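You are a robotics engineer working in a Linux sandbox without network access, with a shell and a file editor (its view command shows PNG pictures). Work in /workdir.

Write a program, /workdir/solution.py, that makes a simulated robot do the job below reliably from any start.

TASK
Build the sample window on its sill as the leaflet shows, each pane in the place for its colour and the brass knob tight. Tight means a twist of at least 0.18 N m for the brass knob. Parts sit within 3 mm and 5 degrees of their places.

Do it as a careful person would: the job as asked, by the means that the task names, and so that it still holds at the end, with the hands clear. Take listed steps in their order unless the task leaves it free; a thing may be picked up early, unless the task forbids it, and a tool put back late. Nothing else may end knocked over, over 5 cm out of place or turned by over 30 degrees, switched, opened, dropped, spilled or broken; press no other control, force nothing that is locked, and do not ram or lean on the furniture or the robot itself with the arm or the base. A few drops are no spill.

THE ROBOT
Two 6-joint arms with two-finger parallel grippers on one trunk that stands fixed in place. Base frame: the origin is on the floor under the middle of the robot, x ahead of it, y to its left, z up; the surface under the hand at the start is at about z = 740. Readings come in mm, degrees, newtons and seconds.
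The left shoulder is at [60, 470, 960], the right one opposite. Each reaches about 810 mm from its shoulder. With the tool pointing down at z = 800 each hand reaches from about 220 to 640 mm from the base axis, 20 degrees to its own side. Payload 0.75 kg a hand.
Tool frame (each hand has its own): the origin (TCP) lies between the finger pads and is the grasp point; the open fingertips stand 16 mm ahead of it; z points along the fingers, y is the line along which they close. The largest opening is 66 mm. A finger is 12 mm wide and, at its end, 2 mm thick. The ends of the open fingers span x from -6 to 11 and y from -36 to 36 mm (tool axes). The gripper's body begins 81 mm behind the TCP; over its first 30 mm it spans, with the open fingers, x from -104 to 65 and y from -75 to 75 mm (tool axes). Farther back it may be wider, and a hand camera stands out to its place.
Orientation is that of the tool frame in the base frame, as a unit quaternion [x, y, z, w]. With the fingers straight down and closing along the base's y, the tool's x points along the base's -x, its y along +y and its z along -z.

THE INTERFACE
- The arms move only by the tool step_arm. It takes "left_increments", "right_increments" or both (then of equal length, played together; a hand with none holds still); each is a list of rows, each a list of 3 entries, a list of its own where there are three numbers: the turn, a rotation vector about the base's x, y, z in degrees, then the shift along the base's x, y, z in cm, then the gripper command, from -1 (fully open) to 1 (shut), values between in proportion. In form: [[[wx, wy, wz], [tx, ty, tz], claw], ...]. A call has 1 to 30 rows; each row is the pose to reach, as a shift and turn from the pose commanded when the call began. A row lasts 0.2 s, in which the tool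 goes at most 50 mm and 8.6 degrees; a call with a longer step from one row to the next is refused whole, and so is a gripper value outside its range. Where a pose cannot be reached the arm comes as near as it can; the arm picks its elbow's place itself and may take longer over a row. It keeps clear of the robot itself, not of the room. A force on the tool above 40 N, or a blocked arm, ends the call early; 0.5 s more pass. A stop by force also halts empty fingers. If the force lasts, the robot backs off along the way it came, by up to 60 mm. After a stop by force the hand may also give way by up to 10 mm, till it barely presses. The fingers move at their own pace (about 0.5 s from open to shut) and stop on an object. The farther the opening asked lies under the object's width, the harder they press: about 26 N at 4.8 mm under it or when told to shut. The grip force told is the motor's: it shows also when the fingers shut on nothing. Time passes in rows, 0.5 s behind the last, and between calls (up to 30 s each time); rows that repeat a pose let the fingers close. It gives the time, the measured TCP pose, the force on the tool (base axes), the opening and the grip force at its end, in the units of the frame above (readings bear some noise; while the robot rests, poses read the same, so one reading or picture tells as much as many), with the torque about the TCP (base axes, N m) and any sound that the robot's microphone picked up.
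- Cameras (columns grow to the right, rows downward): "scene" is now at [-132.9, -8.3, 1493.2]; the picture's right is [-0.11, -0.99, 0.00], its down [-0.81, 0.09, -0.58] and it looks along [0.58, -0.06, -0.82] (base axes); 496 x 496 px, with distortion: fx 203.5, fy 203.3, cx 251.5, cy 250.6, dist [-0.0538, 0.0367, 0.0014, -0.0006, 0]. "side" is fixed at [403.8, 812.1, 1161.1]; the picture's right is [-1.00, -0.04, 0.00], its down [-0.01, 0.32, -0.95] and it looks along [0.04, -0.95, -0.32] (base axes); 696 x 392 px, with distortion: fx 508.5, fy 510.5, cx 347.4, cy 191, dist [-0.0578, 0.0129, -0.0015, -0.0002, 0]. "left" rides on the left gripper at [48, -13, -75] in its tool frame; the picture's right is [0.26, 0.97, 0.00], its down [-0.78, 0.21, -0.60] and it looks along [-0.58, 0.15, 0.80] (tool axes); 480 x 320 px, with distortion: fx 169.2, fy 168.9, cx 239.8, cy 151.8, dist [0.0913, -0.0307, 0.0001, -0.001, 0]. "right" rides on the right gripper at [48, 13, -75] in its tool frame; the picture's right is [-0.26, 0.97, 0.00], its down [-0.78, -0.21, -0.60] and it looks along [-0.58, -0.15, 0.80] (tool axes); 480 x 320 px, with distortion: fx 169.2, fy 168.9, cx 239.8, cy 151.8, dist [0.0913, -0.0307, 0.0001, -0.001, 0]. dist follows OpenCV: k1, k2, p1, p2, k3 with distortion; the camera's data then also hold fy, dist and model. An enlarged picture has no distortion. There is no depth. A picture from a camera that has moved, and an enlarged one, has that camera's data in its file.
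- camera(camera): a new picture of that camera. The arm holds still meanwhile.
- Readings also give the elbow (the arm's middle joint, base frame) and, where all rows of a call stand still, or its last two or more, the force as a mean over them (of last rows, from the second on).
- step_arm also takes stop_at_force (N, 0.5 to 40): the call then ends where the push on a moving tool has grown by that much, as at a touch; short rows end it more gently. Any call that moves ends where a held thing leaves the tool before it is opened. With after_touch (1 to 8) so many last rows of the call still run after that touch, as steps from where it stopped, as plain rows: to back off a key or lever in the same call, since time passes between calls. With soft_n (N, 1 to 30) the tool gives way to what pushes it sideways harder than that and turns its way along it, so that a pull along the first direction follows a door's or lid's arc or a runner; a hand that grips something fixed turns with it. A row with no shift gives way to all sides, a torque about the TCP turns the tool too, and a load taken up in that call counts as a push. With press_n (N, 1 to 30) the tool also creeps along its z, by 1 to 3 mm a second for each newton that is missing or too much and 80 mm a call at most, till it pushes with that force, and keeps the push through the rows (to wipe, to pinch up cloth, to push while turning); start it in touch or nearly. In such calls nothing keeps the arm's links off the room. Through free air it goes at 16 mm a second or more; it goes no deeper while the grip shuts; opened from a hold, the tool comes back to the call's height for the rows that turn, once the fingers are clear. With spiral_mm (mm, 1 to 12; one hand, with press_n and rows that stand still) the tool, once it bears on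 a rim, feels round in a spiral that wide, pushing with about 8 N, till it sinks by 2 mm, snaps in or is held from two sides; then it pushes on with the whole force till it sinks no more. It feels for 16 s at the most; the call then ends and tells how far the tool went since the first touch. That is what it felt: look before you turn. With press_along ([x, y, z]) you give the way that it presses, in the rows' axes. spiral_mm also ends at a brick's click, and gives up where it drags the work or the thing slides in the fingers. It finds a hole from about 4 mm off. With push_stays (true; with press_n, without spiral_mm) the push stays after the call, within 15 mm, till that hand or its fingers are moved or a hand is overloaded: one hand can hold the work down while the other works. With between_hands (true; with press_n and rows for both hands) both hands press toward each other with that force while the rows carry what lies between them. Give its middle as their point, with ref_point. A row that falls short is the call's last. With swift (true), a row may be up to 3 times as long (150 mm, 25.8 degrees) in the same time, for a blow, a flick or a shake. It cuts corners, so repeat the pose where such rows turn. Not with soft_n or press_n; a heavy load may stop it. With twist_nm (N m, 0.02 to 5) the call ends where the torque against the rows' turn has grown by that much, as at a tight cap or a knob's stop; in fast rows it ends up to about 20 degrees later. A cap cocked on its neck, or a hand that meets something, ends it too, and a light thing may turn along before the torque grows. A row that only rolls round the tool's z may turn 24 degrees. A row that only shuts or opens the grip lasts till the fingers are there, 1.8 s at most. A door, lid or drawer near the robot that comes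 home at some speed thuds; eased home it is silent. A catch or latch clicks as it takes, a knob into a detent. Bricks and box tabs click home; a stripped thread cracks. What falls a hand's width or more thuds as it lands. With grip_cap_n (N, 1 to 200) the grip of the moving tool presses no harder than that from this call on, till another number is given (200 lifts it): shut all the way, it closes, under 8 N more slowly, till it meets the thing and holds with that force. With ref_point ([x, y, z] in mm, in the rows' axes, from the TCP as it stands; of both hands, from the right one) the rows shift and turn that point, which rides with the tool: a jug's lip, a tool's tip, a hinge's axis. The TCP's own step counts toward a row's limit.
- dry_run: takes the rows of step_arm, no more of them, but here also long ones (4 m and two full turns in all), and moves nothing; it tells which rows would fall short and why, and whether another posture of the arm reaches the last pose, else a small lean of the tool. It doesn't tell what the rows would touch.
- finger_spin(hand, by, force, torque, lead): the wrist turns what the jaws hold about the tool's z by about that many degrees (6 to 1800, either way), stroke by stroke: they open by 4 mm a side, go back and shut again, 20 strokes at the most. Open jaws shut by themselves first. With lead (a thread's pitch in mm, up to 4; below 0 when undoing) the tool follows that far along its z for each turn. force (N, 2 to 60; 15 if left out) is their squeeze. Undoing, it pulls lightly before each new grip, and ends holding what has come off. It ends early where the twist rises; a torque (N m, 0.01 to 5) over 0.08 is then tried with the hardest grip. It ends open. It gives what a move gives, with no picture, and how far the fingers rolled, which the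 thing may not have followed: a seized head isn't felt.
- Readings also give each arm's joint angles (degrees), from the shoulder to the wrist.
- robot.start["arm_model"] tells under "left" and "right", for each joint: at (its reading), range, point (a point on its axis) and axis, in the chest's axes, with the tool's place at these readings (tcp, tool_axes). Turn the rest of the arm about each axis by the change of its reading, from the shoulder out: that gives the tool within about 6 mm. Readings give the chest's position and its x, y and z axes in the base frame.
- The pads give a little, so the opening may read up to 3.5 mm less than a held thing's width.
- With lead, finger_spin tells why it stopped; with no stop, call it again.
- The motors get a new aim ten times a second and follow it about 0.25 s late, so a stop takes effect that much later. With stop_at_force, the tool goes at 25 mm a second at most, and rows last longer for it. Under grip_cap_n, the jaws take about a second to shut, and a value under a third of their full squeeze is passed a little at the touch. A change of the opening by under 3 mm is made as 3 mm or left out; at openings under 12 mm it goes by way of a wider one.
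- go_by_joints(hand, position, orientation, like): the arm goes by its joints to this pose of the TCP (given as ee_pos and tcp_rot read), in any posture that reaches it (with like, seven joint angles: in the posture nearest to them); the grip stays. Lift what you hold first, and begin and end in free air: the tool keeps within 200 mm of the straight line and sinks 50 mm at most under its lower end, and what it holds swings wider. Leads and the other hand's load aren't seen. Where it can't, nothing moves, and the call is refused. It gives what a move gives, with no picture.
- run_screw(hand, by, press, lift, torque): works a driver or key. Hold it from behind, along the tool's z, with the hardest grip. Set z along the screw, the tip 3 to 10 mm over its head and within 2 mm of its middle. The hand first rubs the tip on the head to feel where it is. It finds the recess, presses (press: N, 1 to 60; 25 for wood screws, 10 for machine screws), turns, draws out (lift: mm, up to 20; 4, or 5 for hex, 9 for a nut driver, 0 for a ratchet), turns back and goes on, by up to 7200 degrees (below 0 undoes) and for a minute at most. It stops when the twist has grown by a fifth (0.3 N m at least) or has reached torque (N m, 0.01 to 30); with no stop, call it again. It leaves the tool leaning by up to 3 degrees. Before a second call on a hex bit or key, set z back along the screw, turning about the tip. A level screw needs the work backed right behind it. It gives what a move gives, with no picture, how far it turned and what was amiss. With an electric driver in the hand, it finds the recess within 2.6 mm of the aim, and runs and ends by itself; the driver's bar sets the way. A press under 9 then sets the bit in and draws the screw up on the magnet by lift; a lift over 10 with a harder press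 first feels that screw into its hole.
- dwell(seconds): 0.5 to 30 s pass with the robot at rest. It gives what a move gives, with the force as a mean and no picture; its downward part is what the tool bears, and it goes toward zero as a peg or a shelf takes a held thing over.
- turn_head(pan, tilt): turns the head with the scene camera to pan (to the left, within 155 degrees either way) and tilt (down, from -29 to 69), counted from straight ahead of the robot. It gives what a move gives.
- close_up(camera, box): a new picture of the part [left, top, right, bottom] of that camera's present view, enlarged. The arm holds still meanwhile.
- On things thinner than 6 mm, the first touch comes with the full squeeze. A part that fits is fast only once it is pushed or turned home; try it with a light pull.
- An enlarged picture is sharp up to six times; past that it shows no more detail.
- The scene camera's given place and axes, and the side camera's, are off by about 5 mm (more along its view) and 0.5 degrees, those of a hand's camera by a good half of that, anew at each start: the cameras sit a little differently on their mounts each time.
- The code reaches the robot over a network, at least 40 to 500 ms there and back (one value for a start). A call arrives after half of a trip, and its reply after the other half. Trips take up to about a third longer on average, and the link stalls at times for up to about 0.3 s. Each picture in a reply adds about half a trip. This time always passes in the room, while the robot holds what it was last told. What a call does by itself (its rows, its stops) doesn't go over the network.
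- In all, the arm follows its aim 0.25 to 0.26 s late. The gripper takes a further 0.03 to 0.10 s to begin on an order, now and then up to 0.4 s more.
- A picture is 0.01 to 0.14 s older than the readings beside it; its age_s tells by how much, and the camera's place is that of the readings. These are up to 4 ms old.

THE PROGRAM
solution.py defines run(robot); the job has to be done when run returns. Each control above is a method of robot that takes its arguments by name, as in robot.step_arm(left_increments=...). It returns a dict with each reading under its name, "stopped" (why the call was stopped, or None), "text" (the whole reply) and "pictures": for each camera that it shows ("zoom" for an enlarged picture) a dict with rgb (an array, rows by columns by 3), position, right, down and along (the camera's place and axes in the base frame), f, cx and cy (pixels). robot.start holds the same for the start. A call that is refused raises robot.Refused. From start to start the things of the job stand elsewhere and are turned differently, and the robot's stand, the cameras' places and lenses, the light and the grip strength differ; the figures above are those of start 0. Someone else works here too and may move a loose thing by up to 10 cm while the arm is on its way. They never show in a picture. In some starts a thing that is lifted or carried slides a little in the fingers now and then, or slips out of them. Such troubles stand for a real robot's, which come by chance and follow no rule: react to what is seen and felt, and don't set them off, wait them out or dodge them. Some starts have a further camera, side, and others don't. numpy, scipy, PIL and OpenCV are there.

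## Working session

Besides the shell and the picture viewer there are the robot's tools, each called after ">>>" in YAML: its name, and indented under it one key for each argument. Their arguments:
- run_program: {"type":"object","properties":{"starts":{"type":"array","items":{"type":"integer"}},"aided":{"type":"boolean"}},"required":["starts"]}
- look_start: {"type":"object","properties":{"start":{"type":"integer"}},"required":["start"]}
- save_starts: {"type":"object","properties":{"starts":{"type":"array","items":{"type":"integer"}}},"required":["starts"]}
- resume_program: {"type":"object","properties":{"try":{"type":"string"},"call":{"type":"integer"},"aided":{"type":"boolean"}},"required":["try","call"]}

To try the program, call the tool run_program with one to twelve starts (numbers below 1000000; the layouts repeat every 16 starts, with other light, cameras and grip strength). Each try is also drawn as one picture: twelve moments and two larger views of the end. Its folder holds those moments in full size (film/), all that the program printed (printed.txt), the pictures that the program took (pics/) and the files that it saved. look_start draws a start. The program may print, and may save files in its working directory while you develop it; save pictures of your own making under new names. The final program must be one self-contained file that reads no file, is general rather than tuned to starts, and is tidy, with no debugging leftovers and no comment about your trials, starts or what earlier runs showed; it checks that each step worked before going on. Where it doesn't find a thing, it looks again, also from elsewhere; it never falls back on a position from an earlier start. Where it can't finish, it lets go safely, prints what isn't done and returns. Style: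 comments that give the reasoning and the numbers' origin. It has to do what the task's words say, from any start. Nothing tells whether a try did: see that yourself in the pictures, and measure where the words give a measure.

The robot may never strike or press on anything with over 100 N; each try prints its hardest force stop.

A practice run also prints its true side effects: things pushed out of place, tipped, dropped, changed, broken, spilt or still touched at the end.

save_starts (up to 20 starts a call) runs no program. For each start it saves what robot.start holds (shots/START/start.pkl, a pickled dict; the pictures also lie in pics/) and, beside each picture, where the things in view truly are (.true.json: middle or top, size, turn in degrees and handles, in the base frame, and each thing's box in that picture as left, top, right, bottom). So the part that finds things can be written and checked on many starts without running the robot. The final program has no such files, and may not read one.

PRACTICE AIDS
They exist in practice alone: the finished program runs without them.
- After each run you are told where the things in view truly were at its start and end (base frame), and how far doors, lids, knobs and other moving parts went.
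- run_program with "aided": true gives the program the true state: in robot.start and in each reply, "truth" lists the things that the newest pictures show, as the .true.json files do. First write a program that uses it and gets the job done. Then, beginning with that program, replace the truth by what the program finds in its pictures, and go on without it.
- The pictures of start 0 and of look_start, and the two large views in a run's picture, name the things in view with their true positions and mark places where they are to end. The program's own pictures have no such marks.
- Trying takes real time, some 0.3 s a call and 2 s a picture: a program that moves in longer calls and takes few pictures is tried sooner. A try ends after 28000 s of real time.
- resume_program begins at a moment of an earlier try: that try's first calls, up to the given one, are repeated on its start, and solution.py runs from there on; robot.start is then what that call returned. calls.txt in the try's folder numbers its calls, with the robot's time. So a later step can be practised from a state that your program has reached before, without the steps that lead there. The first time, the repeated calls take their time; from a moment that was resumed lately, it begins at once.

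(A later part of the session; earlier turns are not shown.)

>>> run_program:
  starts: [146,147,149,152,153,154,155,157]
  aided: true

```text
start 146: the program ran to its end; ended at 534 s after 171 calls; force stops 0; side effects: none; picture: runs/041_start146/film.png
truly, at the start (base frame, mm): window stile middle [546.0, 335.0, 837.0], turned -97.0 degrees; window mullion middle [476.0, 344.0, 845.0], turned -97.0 degrees; window stile middle [407.0, 353.0, 837.0], turned 83.0 degrees; frosted pane middle [468.0, -258.0, 781.0], turned -93.0 degrees; bronze pane middle [368.0, -252.0, 781.0], turned -93.0 degrees; tinted pane middle [518.0, -261.0, 781.0], turned -93.0 degrees; solar pane middle [418.0, -255.0, 781.0], turned -93.0 degrees; glazing bar middle [248.0, 105.0, 748.0], turned 88.0 degrees; glazing bar middle [247.0, -49.0, 748.0], turned 95.0 degrees; head rail middle [339.0, 7.0, 749.0], turned -84.0 degrees; brass knob middle [307.0, 211.0, 752.0], turned -129.0 degrees; window sill middle [475.0, 40.0, 755.0], turned -90.0 degrees; pane block middle [443.0, -257.0, 750.0], turned -93.0 degrees; post block middle [476.0, 344.0, 754.0], turned -97.0 degrees; leaflet middle [711.0, 24.0, 873.0], turned -95.0 degrees
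truly, at the end (base frame, mm): window stile middle [546.0, 335.0, 837.0], turned -97.0 degrees; window mullion middle [476.0, 344.0, 845.0], turned -97.0 degrees; window stile middle [407.0, 353.0, 837.0], turned 83.0 degrees; frosted pane middle [470.0, -258.0, 781.0], turned -93.0 degrees; bronze pane middle [366.0, -252.0, 781.0], turned -93.0 degrees; tinted pane middle [518.0, -261.0, 781.0], turned -93.0 degrees; solar pane middle [420.0, -179.0, 760.0], turned -105.0 degrees; glazing bar middle [248.0, 105.0, 748.0], turned 88.0 degrees; glazing bar middle [247.0, -49.0, 748.0], turned 95.0 degrees; head rail middle [339.0, 7.0, 749.0], turned -84.0 degrees; brass knob middle [307.0, 211.0, 752.0], turned -129.0 degrees; pane block middle [443.0, -257.0, 750.0], turned -93.0 degrees; window sill middle [475.0, 40.0, 755.0], turned -90.0 degrees; leaflet middle [711.0, 24.0, 873.0], turned -95.0 degrees; post block middle [476.0, 344.0, 754.0], turned -97.0 degrees

start 147: the program ran to its end; ended at 535 s after 149 calls; force stops 1, the hardest at 40 N; side effects: none; picture: runs/041_start147/film.png
truly, at the start (base frame, mm): window stile middle [644.0, 289.0, 837.0], turned -60.0 degrees; window mullion middle [583.0, 254.0, 845.0], turned -60.0 degrees; window stile middle [523.0, 219.0, 837.0], turned 120.0 degrees; frosted pane middle [533.0, -393.0, 781.0], turned -66.0 degrees; bronze pane middle [442.0, -434.0, 781.0], turned -66.0 degrees; tinted pane middle [579.0, -372.0, 781.0], turned -66.0 degrees; solar pane middle [488.0, -413.0, 781.0], turned -66.0 degrees; glazing bar middle [299.0, -149.0, 748.0], turned -97.0 degrees; glazing bar middle [365.0, -93.0, 748.0], turned -94.0 degrees; head rail middle [418.0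, -72.0, 749.0], turned -90.0 degrees; brass knob middle [399.0, -264.0, 752.0], turned -63.0 degrees; pane block middle [511.0, -403.0, 750.0], turned -66.0 degrees; window sill middle [525.0, -60.0, 755.0], turned -90.0 degrees
truly, at the end (base frame, mm): window stile middle [644.0, 289.0, 837.0], turned -60.0 degrees; window mullion middle [583.0, 254.0, 845.0], turned -60.0 degrees; window stile middle [523.0, 219.0, 837.0], turned 120.0 degrees; frosted pane middle [649.0, -330.0, 742.0], turned -154.0 degrees; bronze pane middle [442.0, -434.0, 781.0], turned -66.0 degrees; tinted pane middle [579.0, -372.0, 781.0], turned -66.0 degrees; solar pane middle [488.0, -413.0, 781.0], turned -66.0 degrees; glazing bar middle [299.0, -149.0, 748.0], turned -97.0 degrees; glazing bar middle [365.0, -93.0, 748.0], turned -94.0 degrees; head rail middle [418.0, -72.0, 749.0], turned -90.0 degrees; brass knob middle [399.0, -264.0, 752.0], turned -63.0 degrees; pane block middle [511.0, -403.0, 750.0], turned -66.0 degrees

start 149: the program ran to its end; ended at 857 s after 319 calls; force stops 0; side effects: win bronze is still touched; picture: runs/041_start149/film.png
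truly, at the start (base frame, mm): window stile middle [633.0, 176.0, 837.0], turned -108.0 degrees; window mullion middle [567.0, 198.0, 845.0], turned -108.0 degrees; window stile middle [500.0, 221.0, 837.0], turned 72.0 degrees; frosted pane middle [564.0, -423.0, 781.0], turned -123.0 degrees; bronze pane middle [481.0, -368.0, 781.0], turned -123.0 degrees; tinted pane middle [606.0, -450.0, 781.0], turned -123.0 degrees; solar pane middle [523.0, -395.0, 781.0], turned -123.0 degrees; glazing bar middle [386.0, 156.0, 748.0], turned -84.0 degrees; glazing bar middle [346.0, -315.0, 748.0], turned 36.0 degrees; head rail middle [420.0, -93.0, 749.0], turned -85.0 degrees; brass knob middle [359.0, -22.0, 752.0], turned 170.0 degrees; pane block middle [543.0, -409.0, 750.0], turned -123.0 degrees; window sill middle [525.0, -60.0, 755.0], turned -90.0 degrees
truly, at the end (base frame, mm): window stile middle [633.0, 176.0, 837.0], turned -108.0 degrees; window mullion middle [567.0, 198.0, 845.0], turned -108.0 degrees; window stile middle [500.0, 221.0, 837.0], turned 72.0 degrees; frosted pane middle [564.0, -423.0, 781.0], turned -123.0 degrees; bronze pane middle [331.0, 2.0, 1002.0], turned -101.0 degrees; tinted pane middle [606.0, -450.0, 781.0], turned -123.0 degrees; solar pane middle [523.0, -395.0, 781.0], turned -123.0 degrees; glazing bar middle [386.0, 156.0, 748.0], turned -84.0 degrees; glazing bar middle [322.0, 23.0, 748.0], turned -120.0 degrees; head rail middle [420.0, -93.0, 749.0], turned -85.0 degrees; brass knob middle [359.0, -22.0, 752.0], turned 170.0 degrees; window sill middle [525.0, -60.0, 755.0], turned -90.0 degrees; post block middle [567.0, 198.0, 754.0], turned -108.0 degrees

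start 152: the program ran to its end; ended at 341 s after 153 calls; force stops 0; side effects: win tinted is still touched; picture: runs/041_start152/film.png
truly, at the start (base frame, mm): window stile middle [555.0, 230.0, 837.0], turned -104.0 degrees; window mullion middle [487.0, 247.0, 845.0], turned -104.0 degrees; window stile middle [419.0, 264.0, 837.0], turned 76.0 degrees; frosted pane middle [634.0, -348.0, 781.0], turned -97.0 degrees; bronze pane middle [534.0, -336.0, 781.0], turned -97.0 degrees; tinted pane middle [683.0, -354.0, 781.0], turned -97.0 degrees; solar pane middle [584.0, -342.0, 781.0], turned -97.0 degrees; glazing bar middle [401.0, 106.0, 748.0], turned 87.0 degrees; glazing bar middle [380.0, -116.0, 748.0], turned -102.0 degrees; head rail middle [457.0, -20.0, 749.0], turned -94.0 degrees; brass knob middle [677.0, -184.0, 752.0], turned 49.0 degrees; post block middle [487.0, 247.0, 754.0], turned -104.0 degrees; window sill middle [575.0, -60.0, 755.0], turned -90.0 degrees; pane block middle [609.0, -345.0, 750.0], turned -97.0 degrees
truly, at the end (base frame, mm): window stile middle [555.0, 230.0, 837.0], turned -104.0 degrees; window mullion middle [487.0, 247.0, 845.0], turned -104.0 degrees; window stile middle [419.0, 264.0, 837.0], turned 76.0 degrees; frosted pane middle [608.0, -345.0, 781.0], turned -97.0 degrees; bronze pane middle [506.0, -334.0, 781.0], turned -97.0 degrees; tinted pane middle [310.0, -68.0, 1014.0], turned 141.0 degrees; solar pane middle [554.0, -339.0, 781.0], turned -97.0 degrees; glazing bar middle [401.0, 106.0, 748.0], turned 87.0 degrees; glazing bar middle [380.0, -116.0, 748.0], turned -102.0 degrees; head rail middle [457.0, -20.0, 749.0], turned -94.0 degrees; brass knob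 middle [677.0, -184.0, 752.0], turned 49.0 degrees; window sill middle [575.0, -60.0, 755.0], turned -90.0 degrees; post block middle [487.0, 247.0, 754.0], turned -104.0 degrees; pane block middle [581.0, -342.0, 750.0], turned -97.0 degrees

start 153: the program ran to its end; ended at 293 s after 100 calls; force stops 0; side effects: none; picture: runs/041_start153/film.png
truly, at the start (base frame, mm): window stile middle [505.0, 191.0, 837.0], turned -103.0 degrees; window mullion middle [436.0, 206.0, 845.0], turned -103.0 degrees; window stile middle [368.0, 222.0, 837.0], turned 77.0 degrees; frosted pane middle [623.0, -443.0, 781.0], turned -67.0 degrees; bronze pane middle [531.0, -483.0, 781.0], turned -67.0 degrees; tinted pane middle [669.0, -424.0, 781.0], turned -67.0 degrees; solar pane middle [577.0, -463.0, 781.0], turned -67.0 degrees; glazing bar middle [629.0, -88.0, 748.0], turned 98.0 degrees; glazing bar middle [438.0, -549.0, 748.0], turned -83.0 degrees; head rail middle [410.0, -112.0, 749.0], turned -99.0 degrees; brass knob middle [392.0, -370.0, 752.0], turned 35.0 degrees; window sill middle [525.0, -110.0, 755.0], turned -90.0 degrees; post block middle [436.0, 206.0, 754.0], turned -103.0 degrees; pane block middle [600.0, -453.0, 750.0], turned -67.0 degrees
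truly, at the end (base frame, mm): window stile middle [505.0, 191.0, 837.0], turned -103.0 degrees; window mullion middle [436.0, 206.0, 845.0], turned -103.0 degrees; window stile middle [368.0, 222.0, 837.0], turned 77.0 degrees; frosted pane middle [623.0, -443.0, 781.0], turned -67.0 degrees; bronze pane middle [531.0, -483.0, 781.0], turned -67.0 degrees; tinted pane middle [669.0, -424.0, 781.0], turned -67.0 degrees; solar pane middle [424.0, -268.0, 742.0], turned -109.0 degrees; glazing bar middle [629.0, -88.0, 748.0], turned 98.0 degrees; glazing bar middle [438.0, -549.0, 748.0], turned -83.0 degrees; head rail middle [404.0, -111.0, 749.0], turned -102.0 degrees; brass knob middle [392.0, -370.0, 752.0], turned 35.0 degrees; post block middle [436.0, 206.0, 754.0], turned -103.0 degrees; pane block middle [600.0, -453.0, 750.0], turned -67.0 degrees

start 154: the program ran to its end; ended at 784 s after 235 calls; force stops 0; side effects: win tinted is still touched; picture: runs/041_start154/film.png
truly, at the start (base frame, mm): window stile middle [392.0, 329.0, 837.0], turned -67.0 degrees; window mullion middle [327.0, 303.0, 845.0], turned -67.0 degrees; window stile middle [263.0, 276.0, 837.0], turned 113.0 degrees; frosted pane middle [443.0, -353.0, 781.0], turned -83.0 degrees; bronze pane middle [344.0, -366.0, 781.0], turned -83.0 degrees; tinted pane middle [493.0, -347.0, 781.0], turned -83.0 degrees; solar pane middle [393.0, -360.0, 781.0], turned -83.0 degrees; glazing bar middle [581.0, 205.0, 748.0], turned -51.0 degrees; glazing bar middle [272.0, -196.0, 748.0], turned -2.0 degrees; head rail middle [302.0, -6.0, 749.0], turned -86.0 degrees; brass knob middle [544.0, -69.0, 752.0], turned -143.0 degrees; pane block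 middle [418.0, -357.0, 750.0], turned -83.0 degrees; window sill middle [425.0, -10.0, 755.0], turned -90.0 degrees; post block middle [327.0, 303.0, 754.0], turned -67.0 degrees; leaflet middle [720.0, -94.0, 873.0], turned -91.0 degrees
truly, at the end (base frame, mm): window stile middle [392.0, 329.0, 837.0], turned -67.0 degrees; window mullion middle [327.0, 303.0, 845.0], turned -67.0 degrees; window stile middle [263.0, 276.0, 837.0], turned 113.0 degrees; frosted pane middle [443.0, -356.0, 781.0], turned -84.0 degrees; bronze pane middle [344.0, -367.0, 781.0], turned -84.0 degrees; tinted pane middle [397.0, 0.0, 1034.0], turned -38.0 degrees; solar pane middle [394.0, -361.0, 781.0], turned -84.0 degrees; glazing bar middle [581.0, 205.0, 748.0], turned -51.0 degrees; glazing bar middle [269.0, -272.0, 748.0], turned 17.0 degrees; head rail middle [302.0, -6.0, 749.0], turned -86.0 degrees; brass knob middle [544.0, -69.0, 752.0], turned -143.0 degrees; window sill middle [425.0, -10.0, 755.0], turned -90.0 degrees; pane block middle [419.0, -359.0, 750.0], turned -84.0 degrees; leaflet middle [720.0, -94.0, 873.0], turned -91.0 degrees; post block middle [327.0, 303.0, 754.0], turned -67.0 degrees

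start 155: the program ran to its end; ended at 806 s after 291 calls; force stops 0; side effects: win bronze is still touched; picture: runs/041_start155/film.png
truly, at the start (base frame, mm): window stile middle [476.0, 401.0, 837.0], turned -93.0 degrees; window mullion middle [406.0, 405.0, 845.0], turned -93.0 degrees; window stile middle [337.0, 408.0, 837.0], turned 87.0 degrees; frosted pane middle [610.0, -188.0, 781.0], turned -80.0 degrees; bronze pane middle [511.0, -206.0, 781.0], turned -80.0 degrees; tinted pane middle [659.0, -180.0, 781.0], turned -80.0 degrees; solar pane middle [560.0, -197.0, 781.0], turned -80.0 degrees; glazing bar middle [314.0, 232.0, 748.0], turned 114.0 degrees; glazing bar middle [400.0, -129.0, 748.0], turned 0.0 degrees; head rail middle [416.0, 110.0, 749.0], turned -98.0 degrees; brass knob middle [636.0, 255.0, 752.0], turned 148.0 degrees; post block middle [406.0, 405.0, 754.0], turned -93.0 degrees; window sill middle [525.0, 90.0, 755.0], turned -90.0 degrees
truly, at the end (base frame, mm): window stile middle [476.0, 401.0, 837.0], turned -93.0 degrees; window mullion middle [406.0, 405.0, 845.0], turned -93.0 degrees; window stile middle [337.0, 408.0, 837.0], turned 87.0 degrees; frosted pane middle [610.0, -188.0, 781.0], turned -80.0 degrees; bronze pane middle [310.0, 64.0, 1010.0], turned -38.0 degrees; tinted pane middle [659.0, -180.0, 781.0], turned -80.0 degrees; solar pane middle [562.0, -197.0, 781.0], turned -80.0 degrees; glazing bar middle [314.0, 232.0, 748.0], turned 114.0 degrees; glazing bar middle [411.0, -261.0, 748.0], turned -91.0 degrees; head rail middle [384.0, 177.0, 749.0], turned 60.0 degrees; brass knob middle [636.0, 255.0, 752.0], turned 148.0 degrees; window sill middle [525.0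, 90.0, 755.0], turned -90.0 degrees; post block middle [406.0, 405.0, 754.0], turned -93.0 degrees

start 157: the program ran to its end; ended at 900 s after 288 calls; force stops 0; side effects: win frosted is still touched; picture: runs/041_start157/film.png
truly, at the start (base frame, mm): window stile middle [573.0, 324.0, 837.0], turned -93.0 degrees; window mullion middle [503.0, 328.0, 845.0], turned -93.0 degrees; window stile middle [434.0, 332.0, 837.0], turned 87.0 degrees; frosted pane middle [422.0, -286.0, 781.0], turned -65.0 degrees; bronze pane middle [331.0, -328.0, 781.0], turned -65.0 degrees; tinted pane middle [467.0, -264.0, 781.0], turned -65.0 degrees; solar pane middle [376.0, -307.0, 781.0], turned -65.0 degrees; glazing bar middle [234.0, 22.0, 748.0], turned -116.0 degrees; glazing bar middle [559.0, -126.0, 748.0], turned 40.0 degrees; head rail middle [312.0, 104.0, 749.0], turned 94.0 degrees; brass knob middle [326.0, 410.0, 752.0], turned 152.0 degrees; pane block middle [399.0, -296.0, 750.0], turned -65.0 degrees; window sill middle [425.0, 40.0, 755.0], turned -90.0 degrees; post block middle [503.0, 328.0, 754.0], turned -93.0 degrees; leaflet middle [752.0, 141.0, 873.0], turned -98.0 degrees
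truly, at the end (base frame, mm): window stile middle [573.0, 324.0, 837.0], turned -93.0 degrees; window mullion middle [503.0, 328.0, 845.0], turned -93.0 degrees; window stile middle [434.0, 332.0, 837.0], turned 87.0 degrees; frosted pane middle [305.0, -68.0, 1012.0], turned 131.0 degrees; bronze pane middle [330.0, -326.0, 781.0], turned -66.0 degrees; tinted pane middle [464.0, -265.0, 781.0], turned -66.0 degrees; solar pane middle [375.0, -305.0, 781.0], turned -66.0 degrees; glazing bar middle [234.0, 22.0, 748.0], turned -116.0 degrees; glazing bar middle [288.0, -97.0, 748.0], turned 120.0 degrees; head rail middle [312.0, 104.0, 749.0], turned 94.0 degrees; brass knob middle [326.0, 410.0, 752.0], turned 152.0 degrees; window sill middle [425.0, 40.0, 755.0], turned -90.0 degrees; pane block middle [398.0, -295.0, 750.0], turned -66.0 degrees
```

```bash
cd /workdir; ls runs | tail -20; for n in 147 153 146; do echo "=== $n"; sed -n '/^DROP/,$p' runs/041_start$n/printed.txt | grep -v -E "^  look|search|lock|groove|^$|^== d" | cut -c1-220 | head -70; done
```

```text
038_start99
039_start112
039_start116
039_start118
039_start121
039_start124
040_start128
040_start132
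040_start134
040_start137
040_start140
040_start143
041_start146
041_start147
041_start149
041_start152
041_start153
041_start154
041_start155
041_start157
=== 147
DROP 0 (array([ 541.65, -246.57,  921.11]), 'yaw 101', 'flat 0.132')
   #67 step_arm None ['heard: thud']
   reconsider frosted -1.1(79 0.09)
   reconsider frosted 3.9(191 0.81) 3.9(193 0.83) -0.9(299 0.17) 0.2(210 0.25)
FOUND (array([ 637.36, -314.75,  740.08]), 'yaw 24', 'flat 1.000') [([640.0, -310.0, 742.0], -155.0, 90)]
== fallen (call 81, 171 s)
   brink 258.0 -710.0 [ 40  40  40  40  40  40  24 -38 -40 -40 -40 -40 -40] 40.0 -38.390243902439025
drag frosted [[637, -314], [675, -365], [690, -410], [690, -455], [645, -485], [600, -530], [555, -530], [510, -545], [465, -560], [420, -575], [390, -620], [375, -665], [360, -695]] None
drag frosted [[637, -314], [675, -365], [690, -410], [690, -455], [645, -485], [600, -530], [555, -530], [510, -545], [465, -560], [420, -575], [390, -620], [345, -665], [329, -688]] None
drag frosted [[637, -314], [675, -365], [690, -410], [690, -455], [645, -485], [600, -530], [555, -530], [510, -545], [465, -560], [420, -575], [390, -620], [375, -665], [360, -688]] ('R w0 at(637,751) tilt 0 az 175 cam'
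   reconsider frosted 2.7(170 0.88) 2.7(173 0.91)
   pressed [3.38 1.22 4.54] [-16.7, -4.5, 2.8]
   #91 step_arm stopped in row 5 (right hand): the force on the tool passed its limit at 40 N (the readings are from after the stop); the commanded pose is now the measured one ['stopped in row 5 (right hand): the force 
   dragged [1.55 3.6  2.1 ] [26.2, 5.8, -0.1]
   made up [ 1.14 -2.13  2.24] [-12.0, -2.3, 2.3]
   reconsider frosted 4.3(384 0.86) 3.9(383 0.85) 3.8(383 0.84) 3.9(384 0.84) 3.9(384 0.83)
AFTER goal [ 645.  -335.   742.5] yaw 24 flat 1.000 seen (array([ 642.97, -324.39,  741.23]), 'yaw 25', 'flat 1.000') TRUE [([646.0, -319.0, 742.0], -154.0, 90)]
drag frosted [[642, -324], [675, -365], [690, -410], [690, -455], [645, -485], [600, -515], [555, -530], [510, -545], [465, -560], [420, -575], [390, -620], [375, -665], [360, -688]] ('R w0 at(641,753) tilt 15 az 30 camu
   reconsider frosted 2.7(161 0.81) 2.5(161 0.81)
   pressed [1.83 1.31 1.38] [-11.8, -3.2, 1.8]
   dragged [1.99 3.9  1.  ] [16.0, 4.8, 3.5]
   made up [ 0.76 -0.9   1.32] [-6.8, 0.0, 0.8]
   reconsider frosted 4.2(340 0.87) 3.9(365 0.82) 3.8(367 0.82) 3.9(364 0.83) 4.0(375 0.83)
AFTER goal [ 645.  -335.   742.5] yaw 25 flat 1.000 seen (array([ 645.9 , -335.46,  741.61]), 'yaw 25', 'flat 1.000') TRUE [([649.0, -330.0, 742.0], -154.0, 90)]
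drag frosted [[645, -335], [690, -380], [690, -425], [675, -470], [630, -500], [585, -515], [540, -530], [495, -545], [450, -560], [405, -590], [390, -635], [367, -676], [360, -687]] None
Setback no route
   reconsider frosted 3.4(190 0.83) 3.6(202 0.87) 3.6(205 0.86) 3.6(206 0.86) -0.5(247 0.24) -0.2(270 0.27)
drag frosted [[646, -335], [690, -380], [690, -425], [675, -470], [630, -500], [585, -515], [540, -530], [495, -545], [450, -560], [405, -590], [390, -635], [390, -676], [390, -688]] None
Setback no route
   reconsider frosted 3.4(153 0.82) 0.1(159 0.34) 3.5(195 0.84) 0.4(202 0.43) -0.4(177 0.21)
drag frosted [[646, -335], [690, -380], [690, -425], [675, -470], [630, -500], [585, -515], [540, -530], [495, -545], [450, -560], [405, -590], [390, -635], [390, -676], [390, -688]] None
Setback no route
=== 153
DROP 0 (array([ 489.18, -270.02,  918.08]), 'yaw 99', 'flat 0.348')
   #67 step_arm None ['heard: thud']
   MOVED rail 0.3307244246041858 [-0.33 -5.94  0.05  0.02  0.   -2.71]
   reconsider green -1.0(62 0.08)
   reconsider green 3.7(260 0.85) 3.7(258 0.85) 2.9(263 0.74)
FOUND (array([ 426.2 , -267.71,  741.55]), 'yaw 71', 'flat 1.000') [([424.0, -268.0, 742.0], -109.0, 90)]
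== fallen (call 81, 152 s)
   brink 258.0 -757.0 [ 40  40  40  40  40  40  38 -18 -40 -40 -40 -40 -40] 40.0 -37.05882352941177
Setback no route
   reconsider green 3.8(228 0.85) 3.5(257 0.82) 3.5(221 0.87) 3.7(264 0.83)
Setback no route
   reconsider green 3.8(235 0.84) 3.6(234 0.87) 3.7(245 0.85) 3.7(249 0.85)
Setback no route
=== 146
DROP 0 (array([ 405.94, -199.3 ,  876.33]), 'yaw 87', 'flat 0.517')
   reconsider green -0.7(87 0.25)
   reconsider green 3.9(270 0.80) 3.9(271 0.80) 3.7(288 0.76) 3.9(280 0.79)
FOUND (array([ 426.29, -201.36,  761.8 ]), 'yaw 80', 'flat 1.000') [([432.0, -200.0, 762.0], -100.0, 90)]
== fallen (call 82, 164 s)
   brink 165.0 -609.0 [ 40  40  40  40  40  40  38 -16 -40 -40 -40 -40 -40] 40.0 -37.57142857142857
drag green [[426, -201], [410, -159], [365, -114], [320, -114], [290, -159], [260, -204], [260, -249], [260, -294], [260, -339], [260, -384], [260, -429], [260, -474], [290, -519], [335, -564], [350, -587]] ('R w0 at(426
   reconsider green 2.8(189 0.83) 2.8(189 0.85)
   pressed [2.21 1.33 1.16] [0.9, -0.3, 8.9]
   dragged [ 2.01  2.17 -2.27] [-0.9, -1.1, 2.4]
   made up [ 0.31 -0.2  -4.36] [-3.5, -1.9, 0.4]
   reconsider green -1.9(254 0.11) -0.3(265 0.25) 1.9(295 0.59) -0.3(213 0.24) 0.3(177 0.42)
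AFTER goal [ 410.  -159.   742.5] yaw 80 flat 1.000 seen (array([ 430.59, -199.09,  793.47]), 'yaw 177', 'flat 0.798') TRUE [([429.0, -182.0, 761.0], -101.0, 88)]
Setback the green does not slide
   reconsider green 0.0(369 0.32) 3.4(305 0.74) 3.4(308 0.74) 3.4(307 0.74) 0.2(320 0.34)
drag green [[424, -183], [395, -144], [350, -114], [305, -129], [275, -174], [260, -219], [260, -264], [260, -309], [260, -354], [260, -399], [260, -444], [260, -489], [305, -534], [342, -575], [350, -587]] ('R w0 at(427
   reconsider green 2.9(165 0.82) 2.8(165 0.82)
   pressed [3.13 0.78 1.99] [-4.9, -4.4, 9.7]
   dragged [10.81 -7.57 -0.9 ] [9.0, -1.7, 4.0]
   made up [ 9.74 -6.98 -1.4 ] [4.2, -8.3, 3.1]
   reconsider green -1.5(218 0.12) 4.3(318 0.79) 4.3(316 0.79) 4.3(317 0.79) 0.2(366 0.32)
AFTER goal [ 395.  -144.   742.5] yaw 79 flat 1.000 seen (array([ 417.2 , -181.07,  760.55]), 'yaw 71', 'flat 0.979') TRUE [([422.0, -180.0, 760.0], -108.0, 87)]
Setback the green does not slide
   reconsider green 3.8(301 0.74) 3.8(300 0.76) 3.8(299 0.77) 3.7(300 0.76) 0.5(294 0.36)
drag green [[417, -181], [380, -144], [350, -114], [305, -129], [275, -174], [260, -219], [260, -264], [260, -309], [260, -354], [260, -399], [260, -444], [260, -489], [275, -534], [312, -575], [320, -587]] ('R w0 at(421
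   reconsider green 3.3(210 0.86) 3.2(210 0.86)
   pressed [1.98 0.25 4.22] [-10.4, -9.6, 6.6]
   dragged [2.33 2.66 0.47] [-10.4, -11.2, 2.8]
   made up [-1.48 -0.92 -6.78] [2.0, 2.2, -1.6]
   reconsider green -1.0(238 0.14) 3.7(367 0.67) 3.7(367 0.67) 3.8(364 0.67) -1.4(312 0.17)
AFTER goal [ 380.  -144.   742.5] yaw 71 flat 1.000 seen (array([ 415.42, -180.77,  760.44]), 'yaw 75', 'flat 0.981') TRUE [([420.0, -179.0, 760.0], -105.0, 88)]
Setback the green does not slide
```

```bash
cd /workdir; wc -l src/*; cat dev/final.sh; diff -r src dev/src_038 | wc -l
```

```text
   156 src/a_base.py
   141 src/b_shapes.py
   189 src/c_edges.py
   209 src/d_world.py
   210 src/e_rig.py
   454 src/f_find.py
   595 src/g_plan.py
   678 src/h_job.py
    12 src/z_run.py
  2644 total
#!/bin/bash
cd /workdir; cat src/[a-z]_*.py | grep -v '  # dbg$' > solution.py; python3 -m py_compile solution.py && wc -l solution.py
208
```

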